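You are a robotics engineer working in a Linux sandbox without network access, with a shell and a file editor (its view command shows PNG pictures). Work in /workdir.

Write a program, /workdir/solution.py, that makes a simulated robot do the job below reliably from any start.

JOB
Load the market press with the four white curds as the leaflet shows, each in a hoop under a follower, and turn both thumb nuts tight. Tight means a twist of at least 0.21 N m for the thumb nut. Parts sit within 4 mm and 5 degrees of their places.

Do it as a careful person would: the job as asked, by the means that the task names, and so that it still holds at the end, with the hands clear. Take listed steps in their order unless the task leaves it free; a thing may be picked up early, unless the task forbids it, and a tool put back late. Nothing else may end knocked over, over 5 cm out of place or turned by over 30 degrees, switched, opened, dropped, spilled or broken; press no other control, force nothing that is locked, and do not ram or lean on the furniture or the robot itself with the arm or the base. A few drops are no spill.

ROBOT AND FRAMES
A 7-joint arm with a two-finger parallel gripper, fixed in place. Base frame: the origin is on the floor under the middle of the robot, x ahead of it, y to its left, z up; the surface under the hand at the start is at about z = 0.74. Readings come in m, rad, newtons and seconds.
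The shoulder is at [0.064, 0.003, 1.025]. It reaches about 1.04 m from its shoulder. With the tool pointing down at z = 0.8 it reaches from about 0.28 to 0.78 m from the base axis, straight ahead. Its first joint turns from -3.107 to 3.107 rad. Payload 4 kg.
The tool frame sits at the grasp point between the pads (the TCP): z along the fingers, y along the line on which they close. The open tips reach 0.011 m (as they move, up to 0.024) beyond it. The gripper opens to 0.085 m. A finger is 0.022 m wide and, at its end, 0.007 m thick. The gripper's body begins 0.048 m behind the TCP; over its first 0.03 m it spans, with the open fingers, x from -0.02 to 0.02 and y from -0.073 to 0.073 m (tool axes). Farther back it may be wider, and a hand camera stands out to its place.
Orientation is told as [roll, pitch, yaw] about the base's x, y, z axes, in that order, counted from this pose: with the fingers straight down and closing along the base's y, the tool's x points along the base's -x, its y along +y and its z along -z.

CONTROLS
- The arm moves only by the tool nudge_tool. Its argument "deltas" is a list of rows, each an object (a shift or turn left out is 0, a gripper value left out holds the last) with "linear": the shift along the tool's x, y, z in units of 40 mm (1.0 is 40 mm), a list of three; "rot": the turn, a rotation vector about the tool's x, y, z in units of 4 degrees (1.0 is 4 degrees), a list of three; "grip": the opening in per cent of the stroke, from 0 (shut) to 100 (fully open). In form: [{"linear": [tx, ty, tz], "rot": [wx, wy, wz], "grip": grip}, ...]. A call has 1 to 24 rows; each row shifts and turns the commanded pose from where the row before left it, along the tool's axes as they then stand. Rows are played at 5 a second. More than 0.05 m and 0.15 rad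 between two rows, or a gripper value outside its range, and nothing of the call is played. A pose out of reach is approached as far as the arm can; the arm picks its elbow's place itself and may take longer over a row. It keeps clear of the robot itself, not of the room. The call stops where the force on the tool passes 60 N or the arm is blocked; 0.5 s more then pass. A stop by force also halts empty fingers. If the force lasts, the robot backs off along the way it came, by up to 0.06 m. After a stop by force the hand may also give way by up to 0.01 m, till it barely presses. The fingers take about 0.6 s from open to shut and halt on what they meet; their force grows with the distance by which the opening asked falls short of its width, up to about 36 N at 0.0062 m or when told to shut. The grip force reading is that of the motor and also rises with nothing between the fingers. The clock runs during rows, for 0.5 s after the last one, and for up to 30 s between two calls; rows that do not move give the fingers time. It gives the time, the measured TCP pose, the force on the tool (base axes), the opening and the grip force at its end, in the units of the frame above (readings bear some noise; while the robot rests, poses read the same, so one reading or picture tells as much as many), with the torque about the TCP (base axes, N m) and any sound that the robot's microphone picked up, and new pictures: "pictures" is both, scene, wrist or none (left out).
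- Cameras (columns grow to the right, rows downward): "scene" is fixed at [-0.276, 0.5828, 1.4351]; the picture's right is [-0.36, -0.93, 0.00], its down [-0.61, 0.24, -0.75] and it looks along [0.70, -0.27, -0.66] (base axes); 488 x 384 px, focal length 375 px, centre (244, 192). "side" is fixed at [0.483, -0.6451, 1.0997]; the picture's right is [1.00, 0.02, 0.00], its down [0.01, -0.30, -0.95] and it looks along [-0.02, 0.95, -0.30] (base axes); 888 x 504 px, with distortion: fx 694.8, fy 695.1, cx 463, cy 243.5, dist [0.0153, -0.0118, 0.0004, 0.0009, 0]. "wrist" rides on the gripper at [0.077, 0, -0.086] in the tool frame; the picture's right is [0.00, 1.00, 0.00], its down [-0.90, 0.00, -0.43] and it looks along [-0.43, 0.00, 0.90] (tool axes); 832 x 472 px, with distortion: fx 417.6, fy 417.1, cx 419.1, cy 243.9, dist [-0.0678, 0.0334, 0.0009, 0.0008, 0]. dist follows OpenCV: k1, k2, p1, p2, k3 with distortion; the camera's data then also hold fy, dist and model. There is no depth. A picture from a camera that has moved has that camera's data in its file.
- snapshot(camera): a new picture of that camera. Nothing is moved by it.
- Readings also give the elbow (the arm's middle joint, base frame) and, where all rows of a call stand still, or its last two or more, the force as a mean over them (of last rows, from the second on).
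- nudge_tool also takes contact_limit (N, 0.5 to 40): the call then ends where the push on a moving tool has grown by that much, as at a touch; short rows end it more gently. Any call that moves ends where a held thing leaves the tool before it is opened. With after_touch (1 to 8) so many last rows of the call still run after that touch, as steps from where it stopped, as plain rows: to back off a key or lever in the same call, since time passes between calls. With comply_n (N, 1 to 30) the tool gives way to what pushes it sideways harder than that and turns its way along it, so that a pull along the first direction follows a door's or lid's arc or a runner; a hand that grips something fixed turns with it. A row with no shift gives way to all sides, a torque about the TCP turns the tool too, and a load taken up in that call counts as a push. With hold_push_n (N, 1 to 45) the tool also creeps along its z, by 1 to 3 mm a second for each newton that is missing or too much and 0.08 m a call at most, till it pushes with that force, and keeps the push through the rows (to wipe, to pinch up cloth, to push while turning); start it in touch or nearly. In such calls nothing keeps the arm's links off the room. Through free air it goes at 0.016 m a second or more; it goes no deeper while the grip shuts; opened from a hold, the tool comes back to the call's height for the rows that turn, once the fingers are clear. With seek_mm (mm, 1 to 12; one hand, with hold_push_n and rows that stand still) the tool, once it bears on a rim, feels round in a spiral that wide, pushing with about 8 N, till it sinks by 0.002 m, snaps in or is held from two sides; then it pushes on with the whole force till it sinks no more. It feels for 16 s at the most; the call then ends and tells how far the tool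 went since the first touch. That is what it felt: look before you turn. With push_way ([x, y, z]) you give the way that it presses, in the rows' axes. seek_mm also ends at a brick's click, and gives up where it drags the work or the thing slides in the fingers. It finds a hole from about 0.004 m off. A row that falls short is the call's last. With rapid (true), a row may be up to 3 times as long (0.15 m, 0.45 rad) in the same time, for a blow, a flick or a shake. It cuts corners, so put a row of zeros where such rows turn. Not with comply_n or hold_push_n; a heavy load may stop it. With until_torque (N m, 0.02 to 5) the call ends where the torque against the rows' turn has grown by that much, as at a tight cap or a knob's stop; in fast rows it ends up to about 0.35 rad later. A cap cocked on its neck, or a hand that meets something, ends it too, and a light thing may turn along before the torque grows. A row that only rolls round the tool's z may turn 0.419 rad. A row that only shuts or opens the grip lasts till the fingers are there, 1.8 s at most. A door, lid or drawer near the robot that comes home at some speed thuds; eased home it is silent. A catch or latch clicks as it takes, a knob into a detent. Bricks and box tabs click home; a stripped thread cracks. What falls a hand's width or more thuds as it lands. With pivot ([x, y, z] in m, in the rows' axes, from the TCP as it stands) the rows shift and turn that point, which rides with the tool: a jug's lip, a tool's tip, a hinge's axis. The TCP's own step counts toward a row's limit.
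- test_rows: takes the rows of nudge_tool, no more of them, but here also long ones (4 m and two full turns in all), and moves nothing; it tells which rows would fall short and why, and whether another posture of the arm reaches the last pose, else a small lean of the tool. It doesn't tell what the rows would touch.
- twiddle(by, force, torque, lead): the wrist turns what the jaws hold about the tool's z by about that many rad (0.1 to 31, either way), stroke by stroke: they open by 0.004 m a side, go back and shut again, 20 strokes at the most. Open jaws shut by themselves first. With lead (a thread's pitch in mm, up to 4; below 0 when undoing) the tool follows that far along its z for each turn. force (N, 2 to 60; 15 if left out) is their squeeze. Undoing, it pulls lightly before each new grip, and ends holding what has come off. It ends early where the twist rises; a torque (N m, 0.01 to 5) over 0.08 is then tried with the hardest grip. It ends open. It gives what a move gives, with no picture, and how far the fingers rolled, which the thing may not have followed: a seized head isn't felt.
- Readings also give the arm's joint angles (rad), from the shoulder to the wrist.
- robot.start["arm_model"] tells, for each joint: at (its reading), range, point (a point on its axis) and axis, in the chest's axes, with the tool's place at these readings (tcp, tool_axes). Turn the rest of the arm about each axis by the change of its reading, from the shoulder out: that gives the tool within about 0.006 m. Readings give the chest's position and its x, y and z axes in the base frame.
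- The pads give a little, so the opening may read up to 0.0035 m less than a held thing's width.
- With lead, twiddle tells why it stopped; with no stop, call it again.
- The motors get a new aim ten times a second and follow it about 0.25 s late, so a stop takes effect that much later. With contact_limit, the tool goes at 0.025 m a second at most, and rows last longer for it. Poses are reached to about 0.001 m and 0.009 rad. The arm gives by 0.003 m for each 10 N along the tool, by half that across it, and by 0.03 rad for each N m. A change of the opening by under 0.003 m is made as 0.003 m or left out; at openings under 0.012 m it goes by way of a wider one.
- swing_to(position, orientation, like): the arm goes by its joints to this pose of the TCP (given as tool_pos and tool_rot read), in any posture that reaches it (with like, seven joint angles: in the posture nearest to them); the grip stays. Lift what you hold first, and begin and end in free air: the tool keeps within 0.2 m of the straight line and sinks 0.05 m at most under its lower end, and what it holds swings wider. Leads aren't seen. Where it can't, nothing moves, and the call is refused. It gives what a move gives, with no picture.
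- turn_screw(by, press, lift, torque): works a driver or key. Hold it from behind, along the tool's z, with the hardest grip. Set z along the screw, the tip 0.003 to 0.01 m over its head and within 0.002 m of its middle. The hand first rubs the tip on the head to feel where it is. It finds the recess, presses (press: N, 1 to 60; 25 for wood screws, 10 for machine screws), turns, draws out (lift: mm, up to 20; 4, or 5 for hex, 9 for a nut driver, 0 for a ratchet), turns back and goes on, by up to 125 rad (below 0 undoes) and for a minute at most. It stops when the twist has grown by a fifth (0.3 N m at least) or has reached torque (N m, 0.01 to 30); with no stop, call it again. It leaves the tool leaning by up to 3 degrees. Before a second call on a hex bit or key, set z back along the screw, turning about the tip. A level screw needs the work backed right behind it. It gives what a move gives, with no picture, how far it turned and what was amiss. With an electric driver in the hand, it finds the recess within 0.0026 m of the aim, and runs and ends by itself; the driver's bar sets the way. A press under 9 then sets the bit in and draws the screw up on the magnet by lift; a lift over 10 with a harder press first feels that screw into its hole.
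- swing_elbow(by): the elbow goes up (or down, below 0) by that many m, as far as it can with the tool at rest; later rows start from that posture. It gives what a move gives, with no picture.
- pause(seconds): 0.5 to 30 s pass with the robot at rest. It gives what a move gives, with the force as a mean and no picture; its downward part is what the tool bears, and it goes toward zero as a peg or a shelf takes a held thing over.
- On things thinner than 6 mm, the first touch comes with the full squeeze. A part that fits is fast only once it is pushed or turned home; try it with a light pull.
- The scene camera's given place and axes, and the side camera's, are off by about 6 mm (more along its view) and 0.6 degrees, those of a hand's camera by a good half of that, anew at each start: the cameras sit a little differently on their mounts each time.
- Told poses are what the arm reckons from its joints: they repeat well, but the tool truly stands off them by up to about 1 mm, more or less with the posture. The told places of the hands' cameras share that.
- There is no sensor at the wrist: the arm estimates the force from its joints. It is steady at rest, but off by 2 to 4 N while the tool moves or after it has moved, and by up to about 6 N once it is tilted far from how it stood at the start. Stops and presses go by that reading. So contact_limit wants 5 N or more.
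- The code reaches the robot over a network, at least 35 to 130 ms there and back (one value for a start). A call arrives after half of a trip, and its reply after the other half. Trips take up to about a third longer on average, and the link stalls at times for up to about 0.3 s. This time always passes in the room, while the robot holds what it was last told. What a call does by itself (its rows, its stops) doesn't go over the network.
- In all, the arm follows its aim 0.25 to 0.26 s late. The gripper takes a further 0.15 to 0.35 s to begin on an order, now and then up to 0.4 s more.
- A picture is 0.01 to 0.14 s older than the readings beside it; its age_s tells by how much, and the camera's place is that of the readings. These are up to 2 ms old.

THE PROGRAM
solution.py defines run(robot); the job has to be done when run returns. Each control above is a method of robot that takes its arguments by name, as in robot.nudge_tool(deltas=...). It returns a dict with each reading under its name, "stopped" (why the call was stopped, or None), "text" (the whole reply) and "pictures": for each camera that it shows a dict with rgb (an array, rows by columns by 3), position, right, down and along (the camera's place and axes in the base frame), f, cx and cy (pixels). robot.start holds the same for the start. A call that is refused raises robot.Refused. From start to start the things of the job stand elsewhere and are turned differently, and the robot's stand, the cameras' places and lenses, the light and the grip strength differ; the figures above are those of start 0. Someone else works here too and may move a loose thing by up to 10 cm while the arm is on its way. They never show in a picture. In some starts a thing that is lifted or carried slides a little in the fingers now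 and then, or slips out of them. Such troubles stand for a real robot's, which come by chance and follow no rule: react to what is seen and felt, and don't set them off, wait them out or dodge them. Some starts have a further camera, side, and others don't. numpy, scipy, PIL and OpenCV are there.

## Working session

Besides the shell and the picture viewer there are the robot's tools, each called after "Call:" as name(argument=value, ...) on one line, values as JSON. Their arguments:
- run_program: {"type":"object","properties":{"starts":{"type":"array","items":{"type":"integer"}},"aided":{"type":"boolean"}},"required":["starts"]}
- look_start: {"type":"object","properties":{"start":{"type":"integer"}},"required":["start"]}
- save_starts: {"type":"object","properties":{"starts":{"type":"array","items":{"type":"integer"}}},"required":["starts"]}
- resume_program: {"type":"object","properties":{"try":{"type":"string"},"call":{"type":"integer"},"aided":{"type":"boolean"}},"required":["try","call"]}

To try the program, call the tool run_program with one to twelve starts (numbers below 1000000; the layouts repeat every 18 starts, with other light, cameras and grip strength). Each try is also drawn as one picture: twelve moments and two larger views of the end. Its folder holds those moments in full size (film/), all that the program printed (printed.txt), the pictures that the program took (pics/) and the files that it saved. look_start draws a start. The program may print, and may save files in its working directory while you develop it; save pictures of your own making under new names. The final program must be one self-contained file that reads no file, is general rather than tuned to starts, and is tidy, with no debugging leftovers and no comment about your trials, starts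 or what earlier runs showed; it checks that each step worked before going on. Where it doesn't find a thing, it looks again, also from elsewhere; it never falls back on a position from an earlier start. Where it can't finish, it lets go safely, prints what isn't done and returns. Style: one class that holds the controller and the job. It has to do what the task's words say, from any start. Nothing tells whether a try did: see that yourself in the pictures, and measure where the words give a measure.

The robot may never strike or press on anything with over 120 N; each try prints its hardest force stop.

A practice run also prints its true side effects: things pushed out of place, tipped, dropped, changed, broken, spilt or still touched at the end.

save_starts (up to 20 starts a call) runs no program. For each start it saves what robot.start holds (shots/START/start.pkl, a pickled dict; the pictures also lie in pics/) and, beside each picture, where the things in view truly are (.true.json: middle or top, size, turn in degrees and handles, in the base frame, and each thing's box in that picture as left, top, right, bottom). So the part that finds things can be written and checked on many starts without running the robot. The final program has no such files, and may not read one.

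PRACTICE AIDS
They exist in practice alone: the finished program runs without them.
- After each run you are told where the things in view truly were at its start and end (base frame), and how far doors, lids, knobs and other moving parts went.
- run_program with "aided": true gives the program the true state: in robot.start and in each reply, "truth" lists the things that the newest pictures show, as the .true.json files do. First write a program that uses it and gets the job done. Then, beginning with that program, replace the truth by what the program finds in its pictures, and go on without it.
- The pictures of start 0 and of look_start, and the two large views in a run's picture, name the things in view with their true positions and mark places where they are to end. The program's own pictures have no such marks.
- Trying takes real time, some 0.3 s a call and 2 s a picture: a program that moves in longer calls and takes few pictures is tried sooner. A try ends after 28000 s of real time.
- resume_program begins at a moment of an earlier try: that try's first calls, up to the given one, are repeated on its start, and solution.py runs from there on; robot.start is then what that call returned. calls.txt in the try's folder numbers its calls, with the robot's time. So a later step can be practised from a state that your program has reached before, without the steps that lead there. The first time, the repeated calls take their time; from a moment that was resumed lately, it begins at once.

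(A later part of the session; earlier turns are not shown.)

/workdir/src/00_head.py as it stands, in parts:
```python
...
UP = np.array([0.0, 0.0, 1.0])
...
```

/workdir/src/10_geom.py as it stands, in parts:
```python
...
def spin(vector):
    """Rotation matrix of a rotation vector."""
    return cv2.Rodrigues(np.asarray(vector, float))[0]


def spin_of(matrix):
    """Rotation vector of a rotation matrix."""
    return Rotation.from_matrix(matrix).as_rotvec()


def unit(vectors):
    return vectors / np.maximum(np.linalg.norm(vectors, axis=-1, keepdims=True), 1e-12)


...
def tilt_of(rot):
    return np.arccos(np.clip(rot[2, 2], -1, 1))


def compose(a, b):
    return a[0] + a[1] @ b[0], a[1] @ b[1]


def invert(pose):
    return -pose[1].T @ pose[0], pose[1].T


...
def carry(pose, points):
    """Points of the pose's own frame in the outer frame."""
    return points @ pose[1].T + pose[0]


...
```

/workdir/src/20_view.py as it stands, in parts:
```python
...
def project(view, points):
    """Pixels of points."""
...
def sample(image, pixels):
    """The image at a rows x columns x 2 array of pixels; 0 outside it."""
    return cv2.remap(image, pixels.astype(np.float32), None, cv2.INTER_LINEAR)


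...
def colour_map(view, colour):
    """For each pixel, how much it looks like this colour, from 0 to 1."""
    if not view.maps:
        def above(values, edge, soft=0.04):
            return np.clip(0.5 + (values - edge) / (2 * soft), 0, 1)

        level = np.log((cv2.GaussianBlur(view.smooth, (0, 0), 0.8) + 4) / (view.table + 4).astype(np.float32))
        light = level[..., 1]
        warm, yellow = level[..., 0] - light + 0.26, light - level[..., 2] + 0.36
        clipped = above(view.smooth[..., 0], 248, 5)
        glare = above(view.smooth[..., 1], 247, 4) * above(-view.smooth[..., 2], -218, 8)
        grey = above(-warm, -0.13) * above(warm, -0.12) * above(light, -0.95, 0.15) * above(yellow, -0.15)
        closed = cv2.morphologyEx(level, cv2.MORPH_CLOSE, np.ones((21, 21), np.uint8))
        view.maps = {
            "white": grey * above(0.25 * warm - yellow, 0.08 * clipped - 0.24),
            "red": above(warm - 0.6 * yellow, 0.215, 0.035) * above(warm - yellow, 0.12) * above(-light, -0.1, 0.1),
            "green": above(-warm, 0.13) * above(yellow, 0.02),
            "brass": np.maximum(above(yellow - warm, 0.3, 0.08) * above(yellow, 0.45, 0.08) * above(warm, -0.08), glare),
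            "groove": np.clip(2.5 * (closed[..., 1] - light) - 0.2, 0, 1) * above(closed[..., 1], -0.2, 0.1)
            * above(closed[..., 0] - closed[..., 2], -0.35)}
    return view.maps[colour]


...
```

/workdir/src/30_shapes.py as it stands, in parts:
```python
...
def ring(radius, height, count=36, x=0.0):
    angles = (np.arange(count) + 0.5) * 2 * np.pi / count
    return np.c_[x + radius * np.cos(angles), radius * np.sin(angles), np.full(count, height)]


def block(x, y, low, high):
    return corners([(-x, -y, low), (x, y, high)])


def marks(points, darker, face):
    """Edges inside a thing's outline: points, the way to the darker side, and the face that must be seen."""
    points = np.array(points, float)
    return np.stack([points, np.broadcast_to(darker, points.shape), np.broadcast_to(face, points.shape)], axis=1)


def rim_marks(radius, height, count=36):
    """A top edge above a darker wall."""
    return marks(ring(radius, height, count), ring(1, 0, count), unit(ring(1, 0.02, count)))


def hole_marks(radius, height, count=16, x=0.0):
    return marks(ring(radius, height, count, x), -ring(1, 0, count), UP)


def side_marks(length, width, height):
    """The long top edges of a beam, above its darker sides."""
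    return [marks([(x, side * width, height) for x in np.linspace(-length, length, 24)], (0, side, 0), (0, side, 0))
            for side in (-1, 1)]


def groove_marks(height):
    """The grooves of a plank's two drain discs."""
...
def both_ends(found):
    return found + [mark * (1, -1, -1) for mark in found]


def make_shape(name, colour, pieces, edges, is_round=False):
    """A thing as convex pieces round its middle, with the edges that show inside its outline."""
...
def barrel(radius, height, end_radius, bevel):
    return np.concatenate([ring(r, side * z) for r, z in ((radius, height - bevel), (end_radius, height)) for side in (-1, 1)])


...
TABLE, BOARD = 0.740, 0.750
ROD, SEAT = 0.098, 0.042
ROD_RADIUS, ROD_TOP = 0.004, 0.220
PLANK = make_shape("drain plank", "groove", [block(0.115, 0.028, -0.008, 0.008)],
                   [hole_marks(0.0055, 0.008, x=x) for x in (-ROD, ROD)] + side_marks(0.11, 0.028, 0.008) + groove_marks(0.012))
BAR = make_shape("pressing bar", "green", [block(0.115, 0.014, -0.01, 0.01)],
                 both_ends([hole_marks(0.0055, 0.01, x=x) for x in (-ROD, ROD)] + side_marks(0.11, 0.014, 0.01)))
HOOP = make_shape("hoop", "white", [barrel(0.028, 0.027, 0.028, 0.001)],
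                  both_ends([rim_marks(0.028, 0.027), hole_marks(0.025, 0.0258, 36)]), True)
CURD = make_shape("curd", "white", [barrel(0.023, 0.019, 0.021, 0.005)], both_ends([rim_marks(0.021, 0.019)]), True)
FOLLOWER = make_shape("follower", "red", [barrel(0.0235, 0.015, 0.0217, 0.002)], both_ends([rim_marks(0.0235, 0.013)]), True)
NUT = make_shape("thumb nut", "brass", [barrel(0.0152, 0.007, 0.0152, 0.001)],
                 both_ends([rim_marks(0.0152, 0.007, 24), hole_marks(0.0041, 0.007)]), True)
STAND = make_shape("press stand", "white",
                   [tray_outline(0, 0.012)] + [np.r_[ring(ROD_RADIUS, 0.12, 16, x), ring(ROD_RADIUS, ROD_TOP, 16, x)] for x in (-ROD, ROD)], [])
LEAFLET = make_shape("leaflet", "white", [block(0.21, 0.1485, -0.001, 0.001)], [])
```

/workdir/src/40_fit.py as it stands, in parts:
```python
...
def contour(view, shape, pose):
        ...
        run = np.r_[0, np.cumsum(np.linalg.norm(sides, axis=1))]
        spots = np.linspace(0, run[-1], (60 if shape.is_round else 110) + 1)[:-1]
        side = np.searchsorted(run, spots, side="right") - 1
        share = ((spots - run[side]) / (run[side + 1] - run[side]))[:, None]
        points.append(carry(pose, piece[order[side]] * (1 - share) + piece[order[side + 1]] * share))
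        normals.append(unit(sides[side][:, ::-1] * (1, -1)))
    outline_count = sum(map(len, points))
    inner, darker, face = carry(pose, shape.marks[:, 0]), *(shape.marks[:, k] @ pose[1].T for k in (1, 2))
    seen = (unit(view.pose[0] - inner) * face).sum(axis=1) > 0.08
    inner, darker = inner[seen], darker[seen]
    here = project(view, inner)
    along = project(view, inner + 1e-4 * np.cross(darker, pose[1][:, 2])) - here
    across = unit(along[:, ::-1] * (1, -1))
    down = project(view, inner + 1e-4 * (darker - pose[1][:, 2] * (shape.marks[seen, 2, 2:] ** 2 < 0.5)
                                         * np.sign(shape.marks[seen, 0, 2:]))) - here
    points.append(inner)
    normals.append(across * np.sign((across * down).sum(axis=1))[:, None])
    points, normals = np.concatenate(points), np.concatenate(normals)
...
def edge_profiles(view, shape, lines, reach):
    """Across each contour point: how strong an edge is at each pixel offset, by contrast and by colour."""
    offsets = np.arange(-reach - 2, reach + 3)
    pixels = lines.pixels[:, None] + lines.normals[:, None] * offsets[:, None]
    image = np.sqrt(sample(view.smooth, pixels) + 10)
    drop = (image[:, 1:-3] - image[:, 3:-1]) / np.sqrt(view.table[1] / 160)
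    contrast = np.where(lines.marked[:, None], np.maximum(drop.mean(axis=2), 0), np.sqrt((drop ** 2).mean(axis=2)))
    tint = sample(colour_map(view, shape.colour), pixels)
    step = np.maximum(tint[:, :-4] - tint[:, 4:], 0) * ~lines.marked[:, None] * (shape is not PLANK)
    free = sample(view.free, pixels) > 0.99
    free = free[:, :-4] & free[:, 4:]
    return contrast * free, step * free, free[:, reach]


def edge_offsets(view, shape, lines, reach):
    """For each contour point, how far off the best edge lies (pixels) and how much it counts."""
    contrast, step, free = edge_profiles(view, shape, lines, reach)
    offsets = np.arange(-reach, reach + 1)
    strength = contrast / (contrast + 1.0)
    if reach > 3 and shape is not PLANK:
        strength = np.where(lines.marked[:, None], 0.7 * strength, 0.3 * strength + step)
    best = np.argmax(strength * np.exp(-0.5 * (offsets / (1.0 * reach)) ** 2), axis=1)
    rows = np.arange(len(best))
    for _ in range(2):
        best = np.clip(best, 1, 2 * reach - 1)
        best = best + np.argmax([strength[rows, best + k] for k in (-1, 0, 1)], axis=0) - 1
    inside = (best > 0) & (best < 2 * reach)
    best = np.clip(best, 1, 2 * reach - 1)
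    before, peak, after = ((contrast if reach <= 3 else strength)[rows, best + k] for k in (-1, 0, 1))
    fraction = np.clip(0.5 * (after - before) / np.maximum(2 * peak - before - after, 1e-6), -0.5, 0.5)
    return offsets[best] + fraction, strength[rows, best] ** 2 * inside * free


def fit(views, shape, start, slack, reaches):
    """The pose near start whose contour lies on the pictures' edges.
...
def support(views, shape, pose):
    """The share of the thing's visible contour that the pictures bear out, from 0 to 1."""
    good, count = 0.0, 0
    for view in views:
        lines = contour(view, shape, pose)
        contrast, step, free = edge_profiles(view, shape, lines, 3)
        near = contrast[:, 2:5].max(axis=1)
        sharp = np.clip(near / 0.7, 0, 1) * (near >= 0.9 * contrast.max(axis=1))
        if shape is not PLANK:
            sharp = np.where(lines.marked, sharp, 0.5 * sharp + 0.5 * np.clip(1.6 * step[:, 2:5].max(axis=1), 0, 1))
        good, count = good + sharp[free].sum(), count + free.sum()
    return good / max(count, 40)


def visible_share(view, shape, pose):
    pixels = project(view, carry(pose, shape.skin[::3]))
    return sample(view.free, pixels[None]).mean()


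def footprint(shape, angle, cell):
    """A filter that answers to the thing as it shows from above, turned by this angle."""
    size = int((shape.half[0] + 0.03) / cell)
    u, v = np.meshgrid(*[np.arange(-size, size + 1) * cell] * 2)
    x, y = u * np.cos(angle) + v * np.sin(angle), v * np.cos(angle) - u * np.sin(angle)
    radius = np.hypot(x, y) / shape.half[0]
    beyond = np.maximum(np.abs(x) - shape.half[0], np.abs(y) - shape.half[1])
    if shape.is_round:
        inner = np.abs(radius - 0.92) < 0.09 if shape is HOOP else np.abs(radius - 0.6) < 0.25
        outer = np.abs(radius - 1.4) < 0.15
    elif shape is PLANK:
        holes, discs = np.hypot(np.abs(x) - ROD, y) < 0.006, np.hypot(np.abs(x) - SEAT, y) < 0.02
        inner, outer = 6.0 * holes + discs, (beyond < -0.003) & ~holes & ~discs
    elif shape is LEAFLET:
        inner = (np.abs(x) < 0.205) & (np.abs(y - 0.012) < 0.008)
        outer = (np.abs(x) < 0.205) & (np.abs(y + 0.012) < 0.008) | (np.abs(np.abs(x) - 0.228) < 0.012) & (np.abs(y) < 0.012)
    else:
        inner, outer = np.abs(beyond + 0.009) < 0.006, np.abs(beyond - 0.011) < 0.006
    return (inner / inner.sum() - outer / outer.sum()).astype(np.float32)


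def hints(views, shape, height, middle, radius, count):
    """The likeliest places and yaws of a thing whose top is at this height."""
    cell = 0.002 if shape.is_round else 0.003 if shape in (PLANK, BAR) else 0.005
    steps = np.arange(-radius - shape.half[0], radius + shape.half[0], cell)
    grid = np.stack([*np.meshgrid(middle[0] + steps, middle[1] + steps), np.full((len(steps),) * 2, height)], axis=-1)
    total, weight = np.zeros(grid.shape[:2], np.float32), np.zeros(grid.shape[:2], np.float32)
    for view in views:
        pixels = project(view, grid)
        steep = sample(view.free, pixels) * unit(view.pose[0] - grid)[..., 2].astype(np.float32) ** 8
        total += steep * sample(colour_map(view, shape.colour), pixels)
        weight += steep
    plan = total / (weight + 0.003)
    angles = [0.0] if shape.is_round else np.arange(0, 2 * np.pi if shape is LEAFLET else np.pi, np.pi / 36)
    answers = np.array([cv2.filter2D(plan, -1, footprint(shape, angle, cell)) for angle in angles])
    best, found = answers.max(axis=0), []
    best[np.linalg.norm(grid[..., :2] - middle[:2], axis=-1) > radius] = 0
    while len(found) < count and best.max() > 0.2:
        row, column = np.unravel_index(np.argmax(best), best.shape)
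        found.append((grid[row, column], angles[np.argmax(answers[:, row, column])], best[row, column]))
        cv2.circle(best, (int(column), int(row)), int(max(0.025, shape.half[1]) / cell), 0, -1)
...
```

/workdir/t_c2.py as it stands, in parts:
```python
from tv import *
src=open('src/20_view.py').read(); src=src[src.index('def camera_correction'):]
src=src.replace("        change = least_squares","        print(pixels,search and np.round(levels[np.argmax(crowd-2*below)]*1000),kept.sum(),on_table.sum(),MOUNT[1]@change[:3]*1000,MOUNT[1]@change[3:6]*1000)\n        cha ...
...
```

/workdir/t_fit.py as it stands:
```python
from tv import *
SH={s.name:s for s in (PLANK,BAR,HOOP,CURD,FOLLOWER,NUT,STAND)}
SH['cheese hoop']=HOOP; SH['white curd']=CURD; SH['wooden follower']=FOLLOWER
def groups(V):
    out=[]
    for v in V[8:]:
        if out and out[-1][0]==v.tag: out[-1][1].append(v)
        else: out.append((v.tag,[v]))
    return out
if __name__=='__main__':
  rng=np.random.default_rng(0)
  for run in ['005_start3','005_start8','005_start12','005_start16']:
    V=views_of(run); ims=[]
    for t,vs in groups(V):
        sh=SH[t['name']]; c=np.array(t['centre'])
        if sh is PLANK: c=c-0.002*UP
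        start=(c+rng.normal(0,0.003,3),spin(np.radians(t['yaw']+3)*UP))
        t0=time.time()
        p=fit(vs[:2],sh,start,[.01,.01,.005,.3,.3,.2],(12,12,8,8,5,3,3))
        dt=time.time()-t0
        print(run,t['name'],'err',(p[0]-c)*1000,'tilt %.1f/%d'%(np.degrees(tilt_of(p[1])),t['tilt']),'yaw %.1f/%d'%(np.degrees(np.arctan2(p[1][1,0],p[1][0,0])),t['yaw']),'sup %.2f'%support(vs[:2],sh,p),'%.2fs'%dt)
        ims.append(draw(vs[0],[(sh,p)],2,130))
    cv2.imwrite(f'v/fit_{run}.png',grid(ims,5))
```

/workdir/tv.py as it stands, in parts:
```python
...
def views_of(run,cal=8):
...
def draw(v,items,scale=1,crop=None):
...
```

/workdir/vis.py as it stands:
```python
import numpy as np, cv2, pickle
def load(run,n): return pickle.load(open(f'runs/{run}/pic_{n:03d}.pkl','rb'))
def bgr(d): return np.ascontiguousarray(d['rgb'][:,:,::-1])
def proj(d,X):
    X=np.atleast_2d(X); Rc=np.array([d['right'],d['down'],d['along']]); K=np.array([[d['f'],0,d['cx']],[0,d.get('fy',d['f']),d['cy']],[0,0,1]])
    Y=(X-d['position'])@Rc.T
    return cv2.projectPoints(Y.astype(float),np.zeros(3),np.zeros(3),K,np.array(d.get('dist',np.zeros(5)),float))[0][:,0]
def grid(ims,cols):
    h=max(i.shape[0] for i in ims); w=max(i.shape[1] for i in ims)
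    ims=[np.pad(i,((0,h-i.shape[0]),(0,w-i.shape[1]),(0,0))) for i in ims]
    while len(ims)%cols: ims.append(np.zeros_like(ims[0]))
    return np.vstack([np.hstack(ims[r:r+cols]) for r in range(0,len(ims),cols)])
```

```bash
cd /workdir && python3 - <<'EOF'
s=open('src/30_shapes.py').read()
s=s.replace('''[block(0.115, 0.028, -0.008, 0.008)],
                   [hole_marks(0.0055, 0.008, x=x) for x in (-ROD, ROD)] + side_marks(0.11, 0.028, 0.008) + groove_marks(0.012))''','''[block(0.115, 0.028, -0.007, 0.007)],
                   [hole_marks(0.0055, 0.007, x=x) for x in (-ROD, ROD)] + side_marks(0.11, 0.028, 0.007) + groove_marks(0.013))''')
open('src/30_shapes.py','w').write(s)
EOF
sed -i 's/c=c-0.002\*UP/c=c-0.003*UP/' t_fit.py
python3 - <<'EOF'
import os; os.chdir('/workdir')
from t_fit import *
ims=[]
for run in ['005_start3','005_start8','005_start12','005_start16']:
  V=views_of(run)
  for t,vs in groups(V):
    if t['name']=='wooden follower' and len(ims)<12:
        c=np.array(t['centre']); st=(c,np.eye(3))
        p=fit(vs[:2],FOLLOWER,st,[.01,.01,.005,.3,.3,.2],(12,12,8,8,5,3,3))
        for v in vs[:2]: ims.append(draw(v,[(FOLLOWER,p)],4,170))
cv2.imwrite('v/a.png',grid(ims,4))
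EOF
```

```text
(no output)
```

View /workdir/v/a.png

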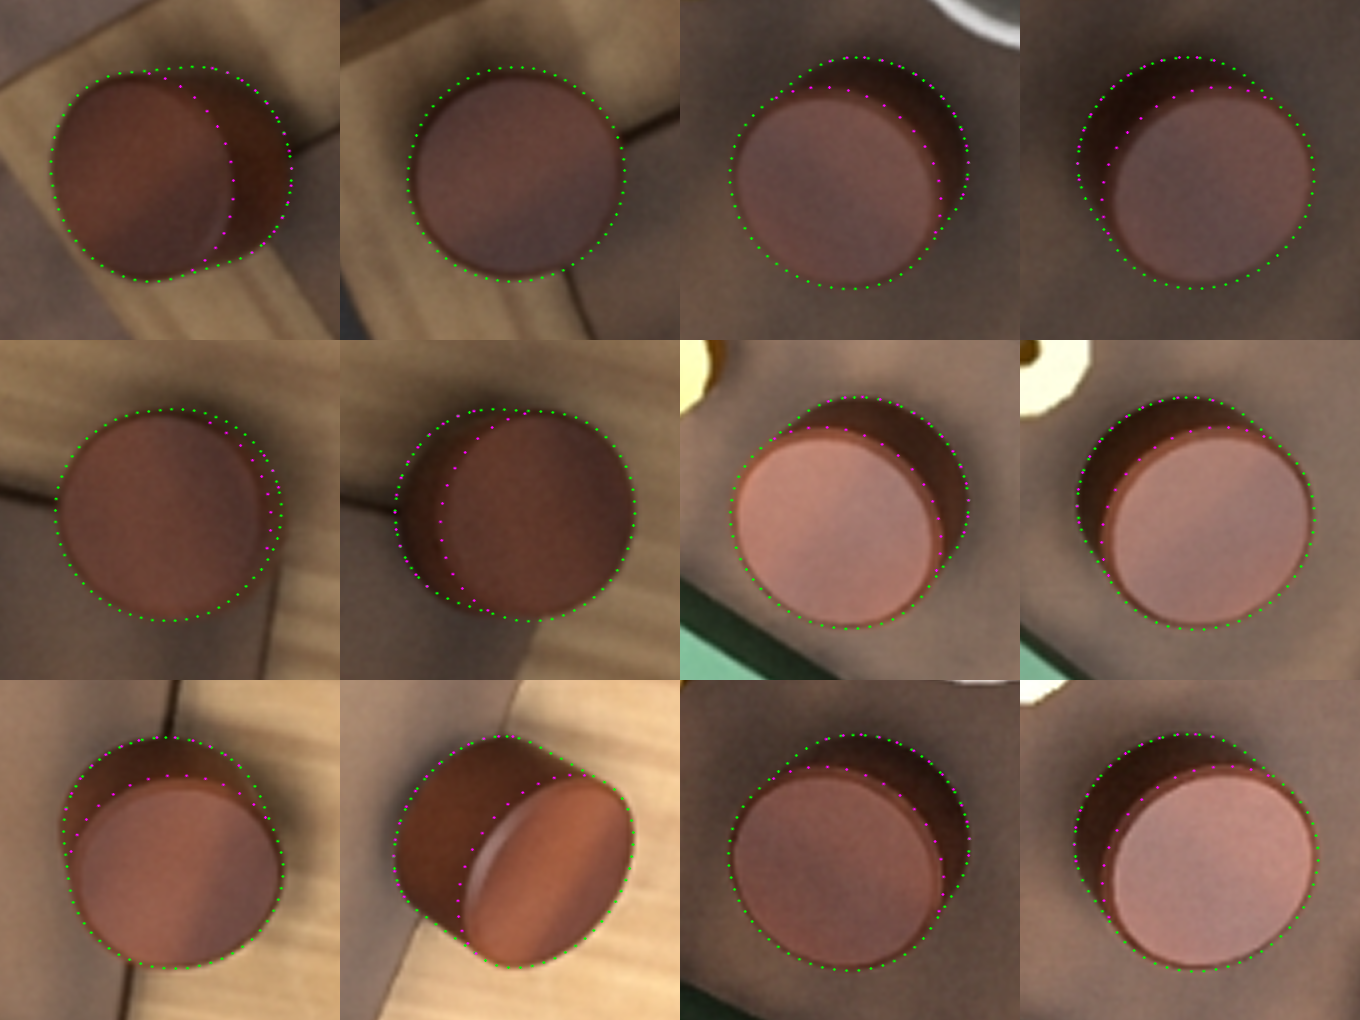

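```bash
cd /workdir && python3 - <<'EOF'
s=open('src/40_fit.py').read()
s=s.replace('''    seen = (unit(view.pose[0] - inner) * face).sum(axis=1) > 0.08
''','''    eye = unit(view.pose[0] - inner)
    seen = ((eye * face).sum(axis=1) > 0.08) & (eye @ pose[1][:, 2] * np.sign(shape.marks[:, 0, 2]) > 0.1)
''')
open('src/40_fit.py','w').write(s)
s=open('src/30_shapes.py').read()
s=s.replace('''both_ends([rim_marks(0.0235, 0.013)]), True)''','''
                      both_ends([rim_marks(0.0235, 0.013), marks(ring(0.0215, 0.015), ring(1, 0), UP)]), True)''')
s=s.replace('0.0217, 0.002)], \n','0.0215, 0.002)],\n')
open('src/30_shapes.py','w').write(s)
EOF
python3 t_fit.py | grep -E "foll|curd" | cut -c5-
python3 - <<'EOF'
import os; os.chdir('/workdir')
from t_fit import *
ims=[]
for run in ['005_start8','005_start3','005_start12','005_start16']:
  V=views_of(run)
  for t,vs in groups(V):
    if t['name']=='white curd' and len(ims)<12:
        c=np.array(t['centre']); st=(c,np.eye(3))
        p=fit(vs[:2],CURD,st,[.01,.01,.005,.3,.3,.2],(12,12,8,8,5,3,3))
        for v in vs[:2]: ims.append(draw(v,[(CURD,p)],4,170))
cv2.imwrite('v/a.png',grid(ims,4))
EOF
```

```text
start3 wooden follower err [-0.13  0.32  0.92] tilt 18.1/21 yaw -165.7/-169 sup 0.69 0.07s
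start3 wooden follower err [-0.38  0.06  1.09] tilt 1.6/0 yaw -86.8/-90 sup 0.76 0.07s
start3 wooden follower err [ 0.12  1.2  -0.41] tilt 18.6/23 yaw 45.2/40 sup 0.68 0.07s
start3 white curd err [-0.99  0.64 -0.3 ] tilt 23.9/25 yaw -24.3/-27 sup 0.85 0.08s
start3 white curd err [0.15 1.55 1.44] tilt 0.3/0 yaw 12.6/8 sup 0.84 0.07s
start8 wooden follower err [-0.82 -1.22 -0.37] tilt 0.9/0 yaw 45.2/42 sup 0.77 0.06s
start8 wooden follower err [-0.37 -1.24 -0.84] tilt 19.4/25 yaw -147.9/-149 sup 0.67 0.07s
start8 white curd err [ 0.18 -0.26  0.77] tilt 16.7/22 yaw -101.1/-105 sup 0.78 0.07s
start8 white curd err [-2.7  -1.53 -1.13] tilt 15.6/21 yaw 60.5/58 sup 0.74 0.06s
start8 white curd err [-1.47 -0.75  0.05] tilt 1.1/0 yaw -41.9/-45 sup 0.62 0.07s
start8 white curd err [-1.21 -0.07  0.38] tilt 14.1/18 yaw 66.6/63 sup 0.69 0.06s
start12 wooden follower err [ 0.34  0.64 -0.38] tilt 0.4/0 yaw -87.5/-91 sup 0.73 0.07s
start12 white curd err [-0.59 -0.09  0.31] tilt 0.8/0 yaw -90.8/-93 sup 0.77 0.07s
start16 wooden follower err [ 1.21 -0.5   0.77] tilt 1.6/0 yaw -87.2/-90 sup 0.77 0.06s
start16 white curd err [-0.26  0.66 -1.12] tilt 23.4/24 yaw 127.4/128 sup 0.87 0.06s
start16 white curd err [0.4  0.06 1.07] tilt 0.2/0 yaw -85.9/-90 sup 0.80 0.06s
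start16 white curd err [-0.29 -0.17 -2.72] tilt 5.3/90 yaw -94.5/-96 sup 0.51 0.06s
```

View /workdir/v/a.png

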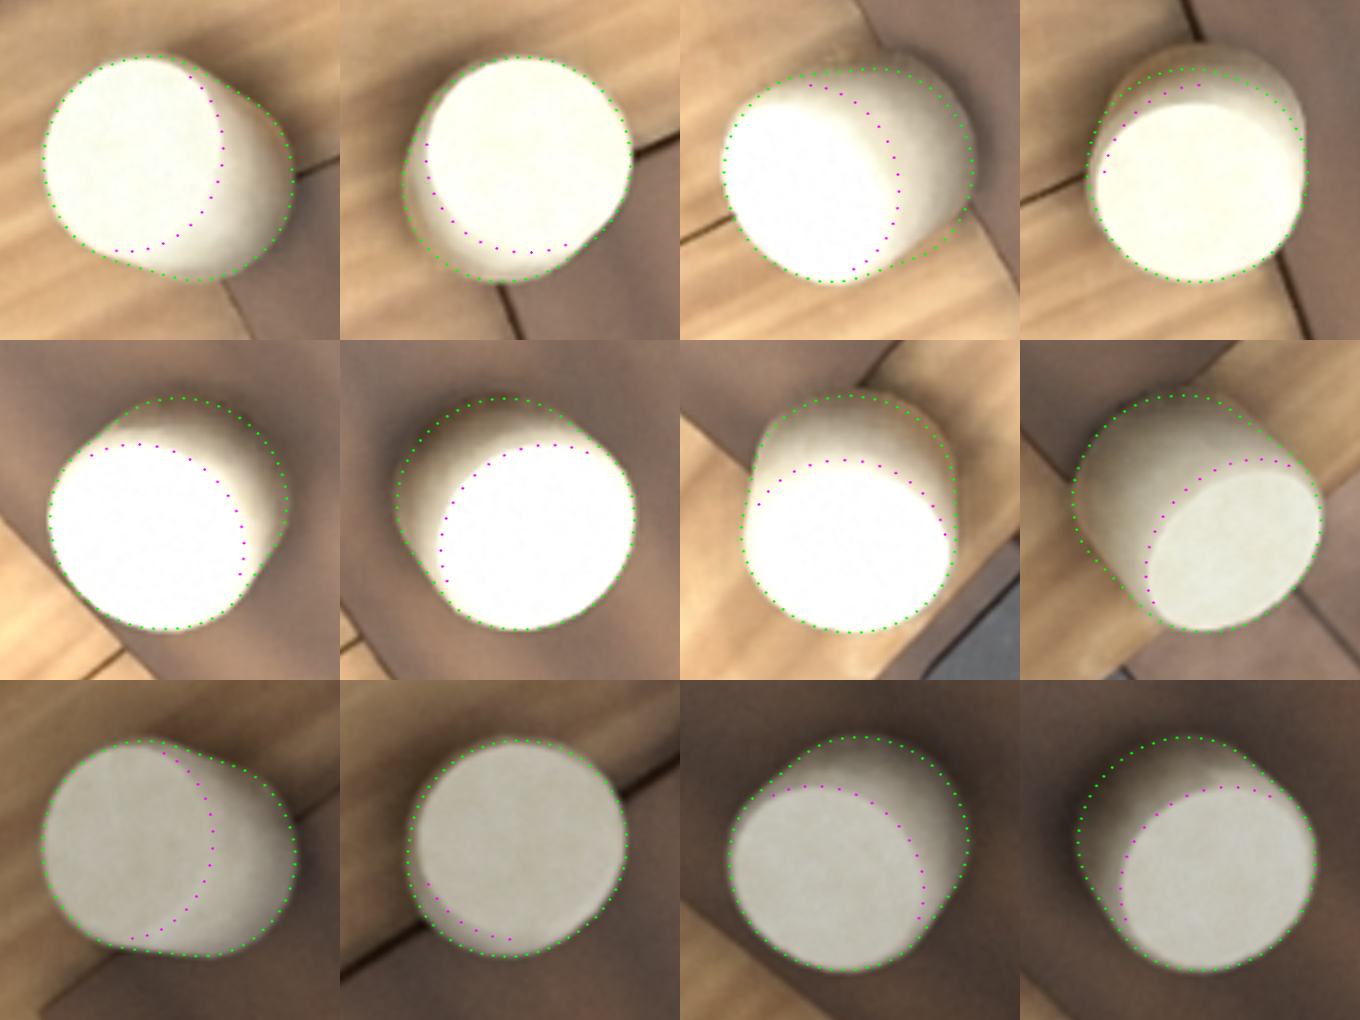

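```bash
cd /workdir && cat > t_nut.py <<'EOF'
from t_fit import *
ims=[]; maps=[]
for run in ['005_start3','005_start8','005_start12','005_start16']:
    V=views_of(run)
    H=hints(V[:22],NUT,0.762,np.array([0.3,0.35,0]),0.35,3)
    print(run,[(np.round(h[0][:2],3),round(float(h[2]),2)) for h in H])
    for h in H[:2]:
        st=(h[0]-0.005*UP,np.eye(3))
        vs=sorted([v for v in V if visible_share(v,NUT,st)>0.95],key=lambda v:np.linalg.norm(v.pose[0]-st[0]))[:5]
        p=fit(vs,NUT,st,[.01,.01,.005,.3,.3,.2],(8,8,5,3,3))
        print('  ',p[0]*1000,np.degrees(tilt_of(p[1])),support(vs,NUT,p))
        for v in vs[:2]:
            ims.append(draw(v,[(NUT,p)],4,130))
cv2.imwrite('v/a.png',grid(ims,4))
EOF
python3 t_nut.py
```

```text
005_start3 [(array([0.37, 0.29]), 0.99), (array([0.37, 0.35]), 0.99)]
   [371.71 294.9  759.19] 1.723743590014718 0.8208637643367687
   [371.75 347.25 758.61] 6.242786125302763 0.8060988092996988
005_start8 [(array([0.1 , 0.55]), 0.4), (array([0.12, 0.49]), 0.37)]
   [104.75 548.39 758.04] 2.3954466808712205 0.7735835585483285
   [115.89 489.06 758.7 ] 1.9709308344846457 0.6747779401587995
005_start12 [(array([0.41, 0.32]), 0.95), (array([0.41, 0.24]), 0.67)]
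   [412.58 321.57 750.02] 14.775849002468945 0.8130291136272582
   [409.26 241.96 758.3 ] 1.7833353099497355 0.765290026394826
005_start16 [(array([0.34, 0.3 ]), 1.0), (array([0.35, 0.35]), 1.0)]
   [334.24 301.27 759.19] 2.791507733693258 0.8356107194847036
   [350.23 349.06 759.31] 2.8542231066888566 0.856927822104019
```

View /workdir/v/a.png

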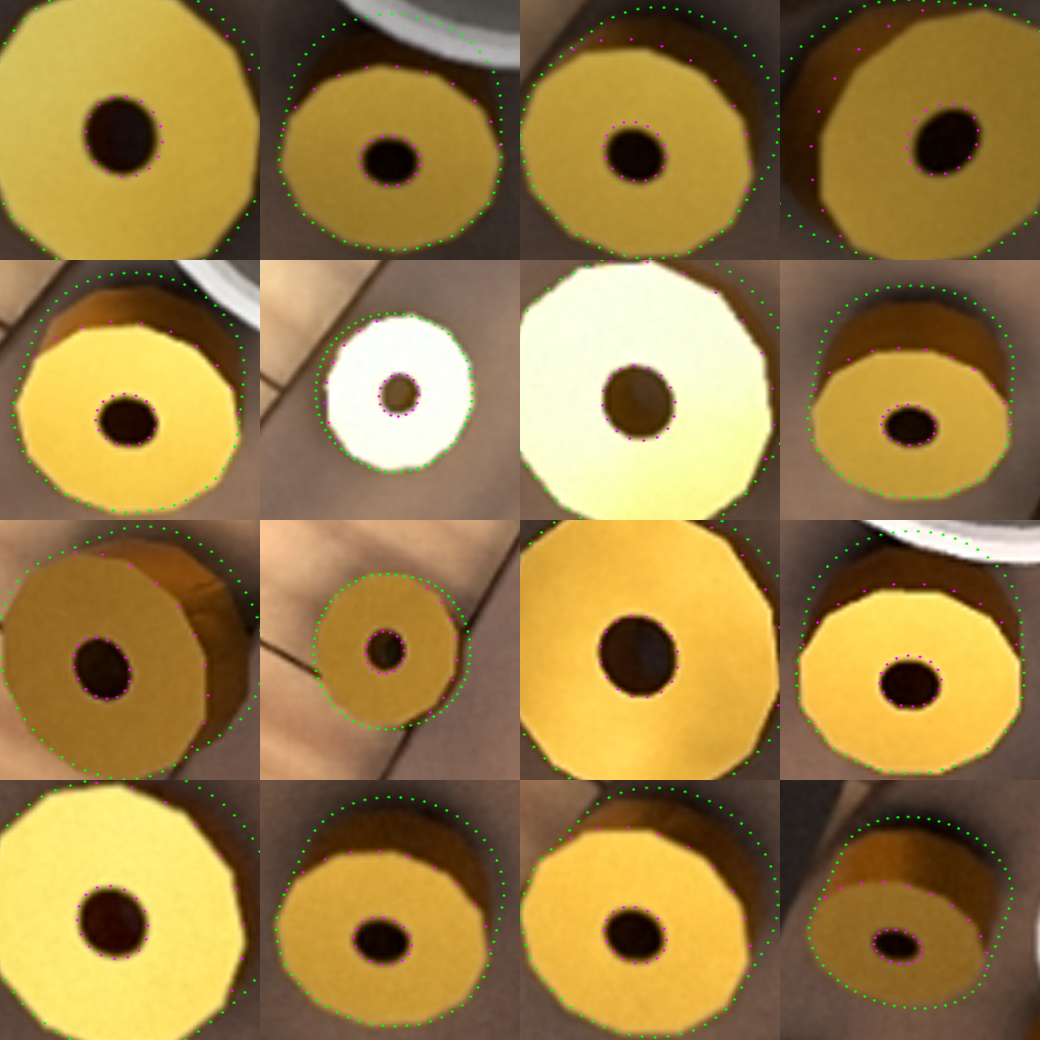

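```bash
cd /workdir && python3 - <<'EOF'
import cv2,json,numpy as np,glob,os
from vis import grid
ims=[]
for s in range(18):
    f=f'shots/{s}/pics/000_side.png'
    if not os.path.exists(f): continue
    im=cv2.imread(f); b,g,r=[im[...,k].astype(float)+3 for k in range(3)]
    m=((np.log(g/b)>0.8)&(np.log(r/g)<0.4)&(np.log(r/g)>0.05)&(g>90)).astype(np.uint8)
    n,l,st,ce=cv2.connectedComponentsWithStats(m)
    T=json.load(open(f'shots/{s}/pics/000_side.true.json'))['things']
    F=[t for t in T if t['name'] in('wooden follower','pressing bar')]
    if not F: continue
    key=[k for k in F[0] if 'box' in k][0]
    B=np.array([t[key] for t in F]); lo=B[:,:2].min(0)-30; hi=B[:,2:].max(0)+30
    for k in range(1,n):
        if st[k,4]>25 and (ce[k]>lo).all() and (ce[k]<hi).all() and 15<st[k,2]<60:
            x,y=ce[k].astype(int); c=im[max(y-22,0):y+28,max(x-32,0):x+32]
            ims.append(cv2.resize(c,None,fx=4,fy=4,interpolation=cv2.INTER_CUBIC))
print(len(ims)); cv2.imwrite('v/a.png',grid(ims[:15],5))
EOF
```

```text
13
```

View /workdir/v/a.png

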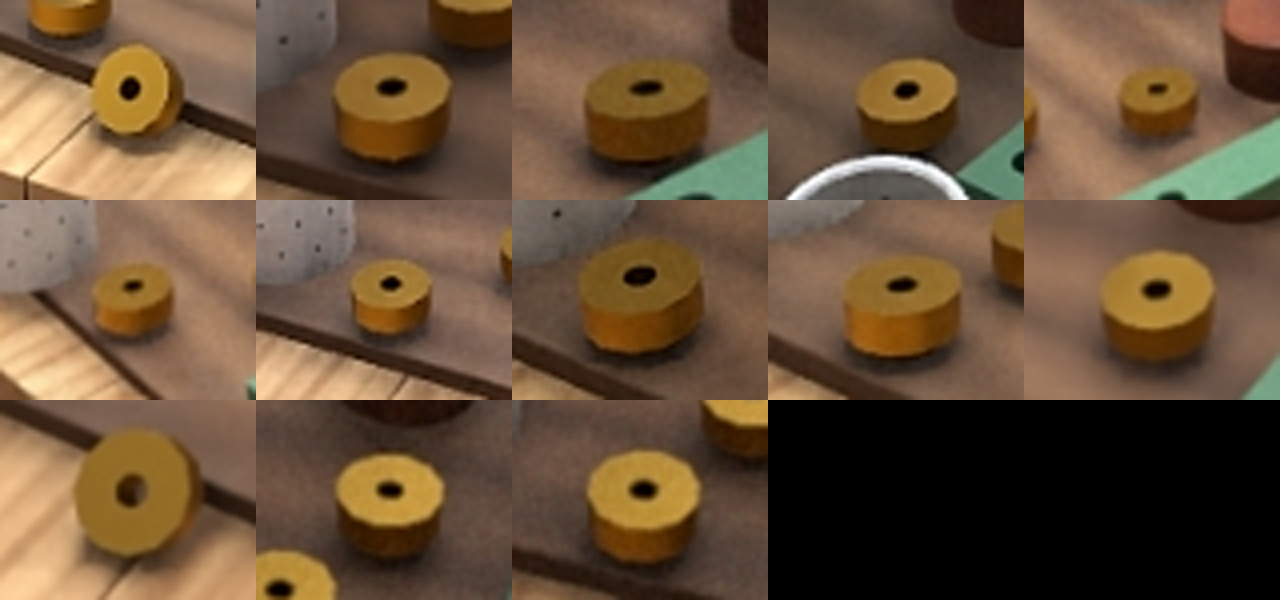

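```bash
cd /workdir && python3 - <<'EOF'
s=open('src/30_shapes.py').read()
s=s.replace('''[barrel(0.0152, 0.007, 0.0152, 0.001)],
                 both_ends([rim_marks(0.0152, 0.007, 24), hole_marks(0.0041, 0.007)]), True)''','''[barrel(0.0152, 0.006, 0.0152, 0.001)],
                 both_ends([rim_marks(0.0152, 0.006, 24), hole_marks(0.0041, 0.006)]), True)''')
s=s.replace('make_shape("drain plank", "groove"','make_shape("drain plank", None')
open('src/30_shapes.py','w').write(s)

s=open('src/20_view.py').read()
s=s.replace('''        glare = above(view.smooth[..., 1], 247, 4) * above(-view.smooth[..., 2], -218, 8)
''','''        glare = above(view.smooth[..., 1], 244, 5)
''')
s=s.replace('''        closed = cv2.morphologyEx(level, cv2.MORPH_CLOSE, np.ones((21, 21), np.uint8))
''','')
s=s.replace(''', glare),
            "groove": np.clip(2.5 * (closed[..., 1] - light) - 0.2, 0, 1) * above(closed[..., 1], -0.2, 0.1)
            * above(closed[..., 0] - closed[..., 2], -0.35)}''',', glare)}')
open('src/20_view.py','w').write(s)

s=open('src/40_fit.py').read()
s=s.replace('''    tint = sample(colour_map(view, shape.colour), pixels)
    step = np.maximum(tint[:, :-4] - tint[:, 4:], 0) * ~lines.marked[:, None] * (shape is not PLANK)
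''','''    tint = sample(colour_map(view, shape.colour), pixels) if shape.colour else np.zeros(pixels.shape[:2])
    step = np.maximum(tint[:, :-4] - tint[:, 4:], 0) * ~lines.marked[:, None]
''')
s=s.replace('reach > 3 and shape is not PLANK','reach > 3 and shape.colour').replace('if shape is not PLANK:','if shape.colour:')
i=s.index('def footprint')
s=s[:i]+'''def footprint(shape, angle, cell):
    """A filter that answers to the thing as it shows from above, turned by this angle."""
    size = int((shape.half[0] + 0.03) / cell)
    u, v = np.meshgrid(*[np.arange(-size, size + 1) * cell] * 2)
    x, y = u * np.cos(angle) + v * np.sin(angle), v * np.cos(angle) - u * np.sin(angle)
    radius = np.hypot(x, y) / shape.half[0]
    beyond = np.maximum(np.abs(x) - shape.half[0], np.abs(y) - shape.half[1])
    if shape.is_round:
        inner = np.abs(radius - 0.92) < 0.09 if shape is HOOP else np.abs(radius - 0.6) < 0.25
        outer = np.abs(radius - 1.4) < 0.15
    elif shape is LEAFLET:
        inner = (np.abs(x) < 0.205) & (np.abs(y - 0.012) < 0.008)
        outer = (np.abs(x) < 0.205) & (np.abs(y + 0.012) < 0.008) | (np.abs(np.abs(x) - 0.228) < 0.012) & (np.abs(y) < 0.012)
    else:
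        inner, outer = np.abs(beyond + 0.009) < 0.006, np.abs(beyond - 0.011) < 0.006
    return (inner / inner.sum() - outer / outer.sum()).astype(np.float32)


def level_grid(middle, radius, cell, height):
    steps = np.arange(-radius, radius, cell)
    return np.stack([*np.meshgrid(middle[0] + steps, middle[1] + steps), np.full((len(steps),) * 2, height)], axis=-1)


def colour_hints(views, shape, height, middle, radius, count):
    """The likeliest places and yaws of a thing whose colour shows at this height."""
    cell = 0.002 if shape.is_round else 0.003 if shape is BAR else 0.005
    grid = level_grid(middle, radius + shape.half[0] + 0.02, cell, height)
    total, weight = np.zeros(grid.shape[:2], np.float32), np.zeros(grid.shape[:2], np.float32)
    for view in views:
        pixels = project(view, grid)
        steep = sample(view.free, pixels) * unit(view.pose[0] - grid)[..., 2].astype(np.float32) ** 8
        total += steep * sample(colour_map(view, shape.colour), pixels)
        weight += steep
    plan = total / (weight + 0.003)
    angles = [0.0] if shape.is_round else np.arange(0, 2 * np.pi if shape is LEAFLET else np.pi, np.pi / 36)
    answers = np.array([cv2.filter2D(plan, -1, footprint(shape, angle, cell)) for angle in angles])
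    best, found = answers.max(axis=0), []
    best[np.linalg.norm(grid[..., :2] - middle[:2], axis=-1) > radius] = 0
    while len(found) < count and best.max() > 0.35:
        row, column = np.unravel_index(np.argmax(best), best.shape)
        found.append((grid[row, column], angles[np.argmax(answers[:, row, column])]))
        cv2.circle(best, (int(column), int(row)), int(max(0.025, shape.half[1]) / cell), 0, -1)
    return found


def plank_hints(views, middle, radius):
    """Places and yaws of pairs of dark holes in light wood that are as far apart as the rods."""
    grid = level_grid(middle, radius + ROD + 0.02, 0.002, BOARD + 0.012)
    collar, found = cv2.circle(np.zeros((11, 11), np.uint8), (5, 5), 5, 1), []
    for view in views:
        light = np.log(sample(view.smooth[..., 0], project(view, grid)) + 4)
        around = cv2.erode(light, collar)
        depth = (around - light) * (around > np.log(0.6 * view.table[0]))
        holes = grid[(depth > 0.4) & (depth == cv2.dilate(depth, np.ones((9, 9), np.uint8)))]
        for a, b in itertools.combinations(holes, 2):
            place, misfit = (a + b) / 2, abs(np.linalg.norm(a - b) - 2 * ROD)
            between = sample(view.smooth[..., 0], project(view, np.linspace(a, b, 21)[None, 2:-2]))
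            if misfit < 0.02 and np.linalg.norm((place - middle)[:2]) < radius and between.min() > 0.45 * view.table[0]:
                found.append((misfit, place, np.arctan2(b[1] - a[1], b[0] - a[0])))
    return [hint[1:] for hint in sorted(found, key=lambda hint: hint[0])[:12]]


def resting_poses(shape, place, yaw):
    """Ways in which a thing may rest near this place: upright, leaning on an edge, or on its side."""
    def rest(floor, lean, turn=np.eye(3)):
        rot = spin(lean) @ spin(yaw * UP) @ turn
        return np.r_[place[:2], floor - carry((0, rot), shape.skin)[:, 2].min()], rot

    poses = [rest(BOARD, 0 * UP), rest(TABLE, 0 * UP)]
    if not shape.is_round:
        across = spin(yaw * UP)[:, 1]
        poses += [rest(TABLE, side * 0.3 * np.cross(across, UP)) for side in (-1, 1)]
        poses += [rest(TABLE, side * 0.1 * across) for side in (-1, 1)]
        return poses + [rest(BOARD - 0.005, 0 * UP, spin([np.pi / 2, 0, 0]))] * (shape is BAR)
    poses += [rest(TABLE, 0.4 * axis) for axis in ring(1, 0, 6)]
    poses += [rest(TABLE, 0.85 * axis) for axis in ring(1, 0, 8)] * (shape is NUT)
    return poses + [rest(BOARD - 0.005, np.pi / 2 * axis) for axis in ring(1, 0, 12)[:6]]


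def best_views(views, shape, pose, count=3):
    """The views that show the thing whole, from near and from above."""
    def worth(view):
        way = view.pose[0] - pose[0]
        return visible_share(view, shape, pose) ** 2 * way[2] ** 2 / np.linalg.norm(way) ** 3

    return [view for view in sorted(views, key=worth, reverse=True)[:count] if visible_share(view, shape, pose) > 0.4]


def refine(views, shape, pose, reaches=(5, 3, 3)):
    pose = fit(views, shape, pose, (0.01, 0.01, 0.005, 0.3, 0.3, 0.2), reaches)
    return Record(shape=shape, pose=pose, score=support(views, shape, pose))


def identify(views, shape, place, yaw):
    """The thing near this place, in the pose that the views bear out best."""
    starts = resting_poses(shape, place, yaw)
    views = best_views(views, shape, starts[0])
    if not views:
        return Record(shape=shape, pose=starts[0], score=0.0)
    tries = [refine(views, shape, starts[0], (10, 7, 5, 3))]
    if tries[0].score < 0.9:
        tries += [refine(views, shape, start, (10, 7, 5, 3)) for start in starts[1:]]
    return max((refine(views, shape, thing.pose) for thing in sorted(tries, key=lambda thing: -thing.score)[:3]),
               key=lambda thing: thing.score)


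def overlap(a, b):
    """Whether two findings claim the same room."""
    inside = np.abs(carry(compose(invert(a.pose), b.pose), 0.6 * b.shape.skin)) < 0.8 * a.shape.half
    return np.linalg.norm(a.pose[0] - b.pose[0]) < 0.022 or inside.all(axis=1).mean() > 0.15


def scan(views, middle, radius):
    """All loose parts within radius of middle."""
    found = []
    for shape, height, count in ((PLANK, None, 2), (BAR, 0.768, 1), (HOOP, 0.8, 4), (CURD, 0.782, 4),
                                 (FOLLOWER, 0.776, 4), (NUT, 0.763, 2)):
        if shape is PLANK:
            hints = plank_hints(views, middle, radius)
        else:
            hints = colour_hints(views, shape, height, middle, radius, count + 3)
        for place, yaw in hints:
            if not any(np.linalg.norm((thing.pose[0] - place)[:2]) < 0.018 and thing.score > 0.8 for thing in found):
                found.append(identify(views, shape, place, yaw))
    things = []
    for thing in sorted(found, key=lambda thing: -thing.score):
        if thing.score > 0.3 and not any(overlap(other, thing) for other in things):
            things.append(thing)
    return things
'''
open('src/40_fit.py','w').write(s)
EOF
cat > t_scan.py <<'EOF'
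from t_fit import *
def report(things,T,middle=None,radius=9,quiet=False):
    left=list(things)
    for t in T:
        if t['name'] not in SH or t['name']=='press stand': continue
        c=np.array(t['centre'])-(0.003*UP if t['name']=='drain plank' else 0)
        if middle is not None and np.linalg.norm((c-middle)[:2])>radius-0.01: continue
        m=[x for x in left if np.linalg.norm(x.pose[0]-c)<0.02]
        if not m: print('   MISSED',t['name'],c); continue
        x=m[0]; left=[y for y in left if y is not x]; tl=np.degrees(tilt_of(x.pose[1])); e=(x.pose[0]-c)*1000
        bad=x.shape is not SH[t['name']] or np.linalg.norm(e)>3 or abs(tl-t['tilt'])>5 or x.score<0.65
        if bad or not quiet: print('   %-16s'%t['name'],'' if x.shape is SH[t['name']] else 'AS '+x.shape.name,e,'tilt %.0f/%d'%(tl,t['tilt']),'%.2f'%x.score)
    for x in left:
        if middle is None or np.linalg.norm((x.pose[0]-middle)[:2])<radius-0.012: print('   extra',x.shape.name,x.pose[0]*1000,'%.0f %.2f'%(np.degrees(tilt_of(x.pose[1])),x.score))
if __name__=='__main__':
  for run in ['005_start3','005_start8','005_start12','005_start16']:
    V=views_of(run); T=pickle.load(open(f'runs/{run}/truth.pkl','rb'))
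    t0=time.time(); things=scan(V[:8],np.array([0.4,0.1,0]),0.75); print(run,'%.1fs'%(time.time()-t0))
    report(things,T,quiet=True)
EOF
python3 t_scan.py
```

```text
005_start3 7.7s
   extra thumb nut [369.02 347.16 754.85] 18 1.00
   extra thumb nut [372.59 295.14 761.8 ] 2 0.88
   extra follower [-238.23  488.49  769.52] 88 0.58
   extra curd [ 42.81 323.37 768.22] 90 0.50
   extra curd [ 79.81 417.26 768.66] 74 0.48
   extra hoop [ 854.84 -385.46  773.39] 108 0.36
   extra hoop [ 57.91 375.62 772.77] 89 0.36
   extra follower [900.31 222.94 768.37] 84 0.30
005_start8 9.0s
   white curd        [-3.48 -2.64 -2.27] tilt 8/18 0.66
   pressing bar      [-1.77 -1.06 -0.61] tilt 5/0 0.94
   extra thumb nut [104.66 548.26 759.27] 5 0.96
   extra thumb nut [115.35 489.51 760.73] 3 0.86
   extra follower [ 308.33 -622.28  769.25] 89 0.48
   extra curd [ 258.15 -229.84  768.18] 91 0.45
   extra hoop [511.   733.2  772.46] 84 0.37
   extra thumb nut [572.32 349.73 757.87] 79 0.36
   extra follower [ 859.73 -314.57  768.37] 99 0.33
   extra follower [ 858.23 -210.57  765.76] 104 0.31
005_start12 8.8s
   white curd        [-3.87 -0.48 -2.  ] tilt 17/0 0.71
   white curd        [-3.28 -1.58 -1.31] tilt 14/0 0.71
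   wooden follower   [ 0.25  0.43 -0.33] tilt 6/0 0.80
   extra thumb nut [409.87 241.95 760.09] 3 0.88
   extra thumb nut [413.5  321.79 752.09] 20 0.83
   extra follower [-212.58  468.93  769.37] 91 0.62
   extra curd [ 44.27 326.3  767.96] 90 0.48
   extra hoop [ 60.42 377.95 773.04] 86 0.42
   extra hoop [ 963.74 -319.77  772.29] 105 0.41
   extra curd [184.18 377.73 768.27] 104 0.40
   extra follower [1017.19 -255.29  770.01] 93 0.40
005_start16 9.4s
   white curd        [-0.31 -2.05 -2.14] tilt 23/90 0.57
   wooden follower   [ 0.94 -0.25 -3.08] tilt 1/0 0.73
   drain plank       [0.25 0.8  0.63] tilt 0/0 0.65
   extra thumb nut [347.24 349.13 753.26] 11 1.00
   extra thumb nut [334.05 301.64 759.95] 3 0.92
   extra follower [-238.08  487.33  769.4 ] 84 0.47
   extra curd [132.3  424.42 767.91] 93 0.42
   extra thumb nut [280.8   25.86 749.02] 34 0.37
   extra thumb nut [ 343.46 -274.86  750.62] 38 0.31
   extra drain plank [731.45  45.32 762.15] 7 0.31
```

```bash
cd /workdir && cat > t_st.py <<'EOF'
from t_fit import *
ims=[]
for run in ['005_start3','005_start8','005_start12','005_start16']:
    V=views_of(run); T=pickle.load(open(f'runs/{run}/truth.pkl','rb')); t=T[0]
    pl,yaw=colour_hints(V[:4],STAND,0.75,np.array([0.45,0.05,0]),0.5,1)[0]
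    st=(np.r_[pl[:2],TABLE],spin(yaw*UP))
    for vs in (V[4:8],V[4:6],V[6:8],V[5:7]):
        p=fit(vs,STAND,st,[.01,.01,.002,.003,.003,.1],(12,12,8,8,5,3,3))
        print(run,(p[0]-t['centre']+0.11*UP)*1000,spin_of(p[1]@spin(-np.radians(t['yaw'])*UP))*1000%3141.6,support(vs,STAND,p))
    p=fit(V[4:8],STAND,st,[.01,.01,.002,.003,.003,.1],(12,12,8,8,5,3,3))
    if run in('005_start3','005_start12'): ims+=[draw(v,[(STAND,p)],2)[100:,350:1350] for v in (V[4],V[6])]
cv2.imwrite('v/a.png',grid(ims,2))
EOF
python3 t_st.py
```

```text
005_start3 [-0.38  0.24  3.19] [3140.16 3138.24    9.99] 0.5861109435328186
005_start3 [-0.27  0.41  1.59] [3140.33 3139.12   10.34] 0.575236701965332
005_start3 [-0.74  0.76 -0.63] [3140.65    3.22    8.15] 0.6485404968261719
005_start3 [-0.3   0.38  2.02] [3140.38 3139.48   10.87] 0.599834069973085
005_start8 [ 0.18 -0.58 -1.22] [0.62 0.28 2.93] 0.6193632929025933
005_start8 [ 0.38 -0.62 -0.79] [   1.02 3141.57    2.56] 0.6325413903524709
005_start8 [-0.17 -0.45 -0.84] [0.21 1.59 2.41] 0.6048839621668023
005_start8 [ 0.86 -0.95  1.87] [   1.51    0.74 3135.06] 0.588140869140625
005_start12 [-0.35  0.44  0.79] [1.32 0.03 2.3 ] 0.5663966351954633
005_start12 [-0.64  0.56 -1.19] [1.42 1.58 2.7 ] 0.5974400759481424
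005_start12 [-0.29  0.29  2.06] [1.51 0.55 1.72] 0.5668880051832933
005_start12 [-0.33  0.1  -0.31] [   1.06 3140.9     2.94] 0.5986486536855916
005_start16 [ 0.82 -1.24  2.45] [3138.46 3140.2  3140.  ] 0.5638434287229198
005_start16 [-0.31 -0.91 -1.29] [3140.57    2.65 3138.4 ] 0.6043441795828149
005_start16 [ 0.1  -0.28 -0.31] [   1.04    2.12 3140.11] 0.6200266613508219
005_start16 [ 1.05 -1.    1.15] [3139.47 3139.77 3140.58] 0.588708757806518
```

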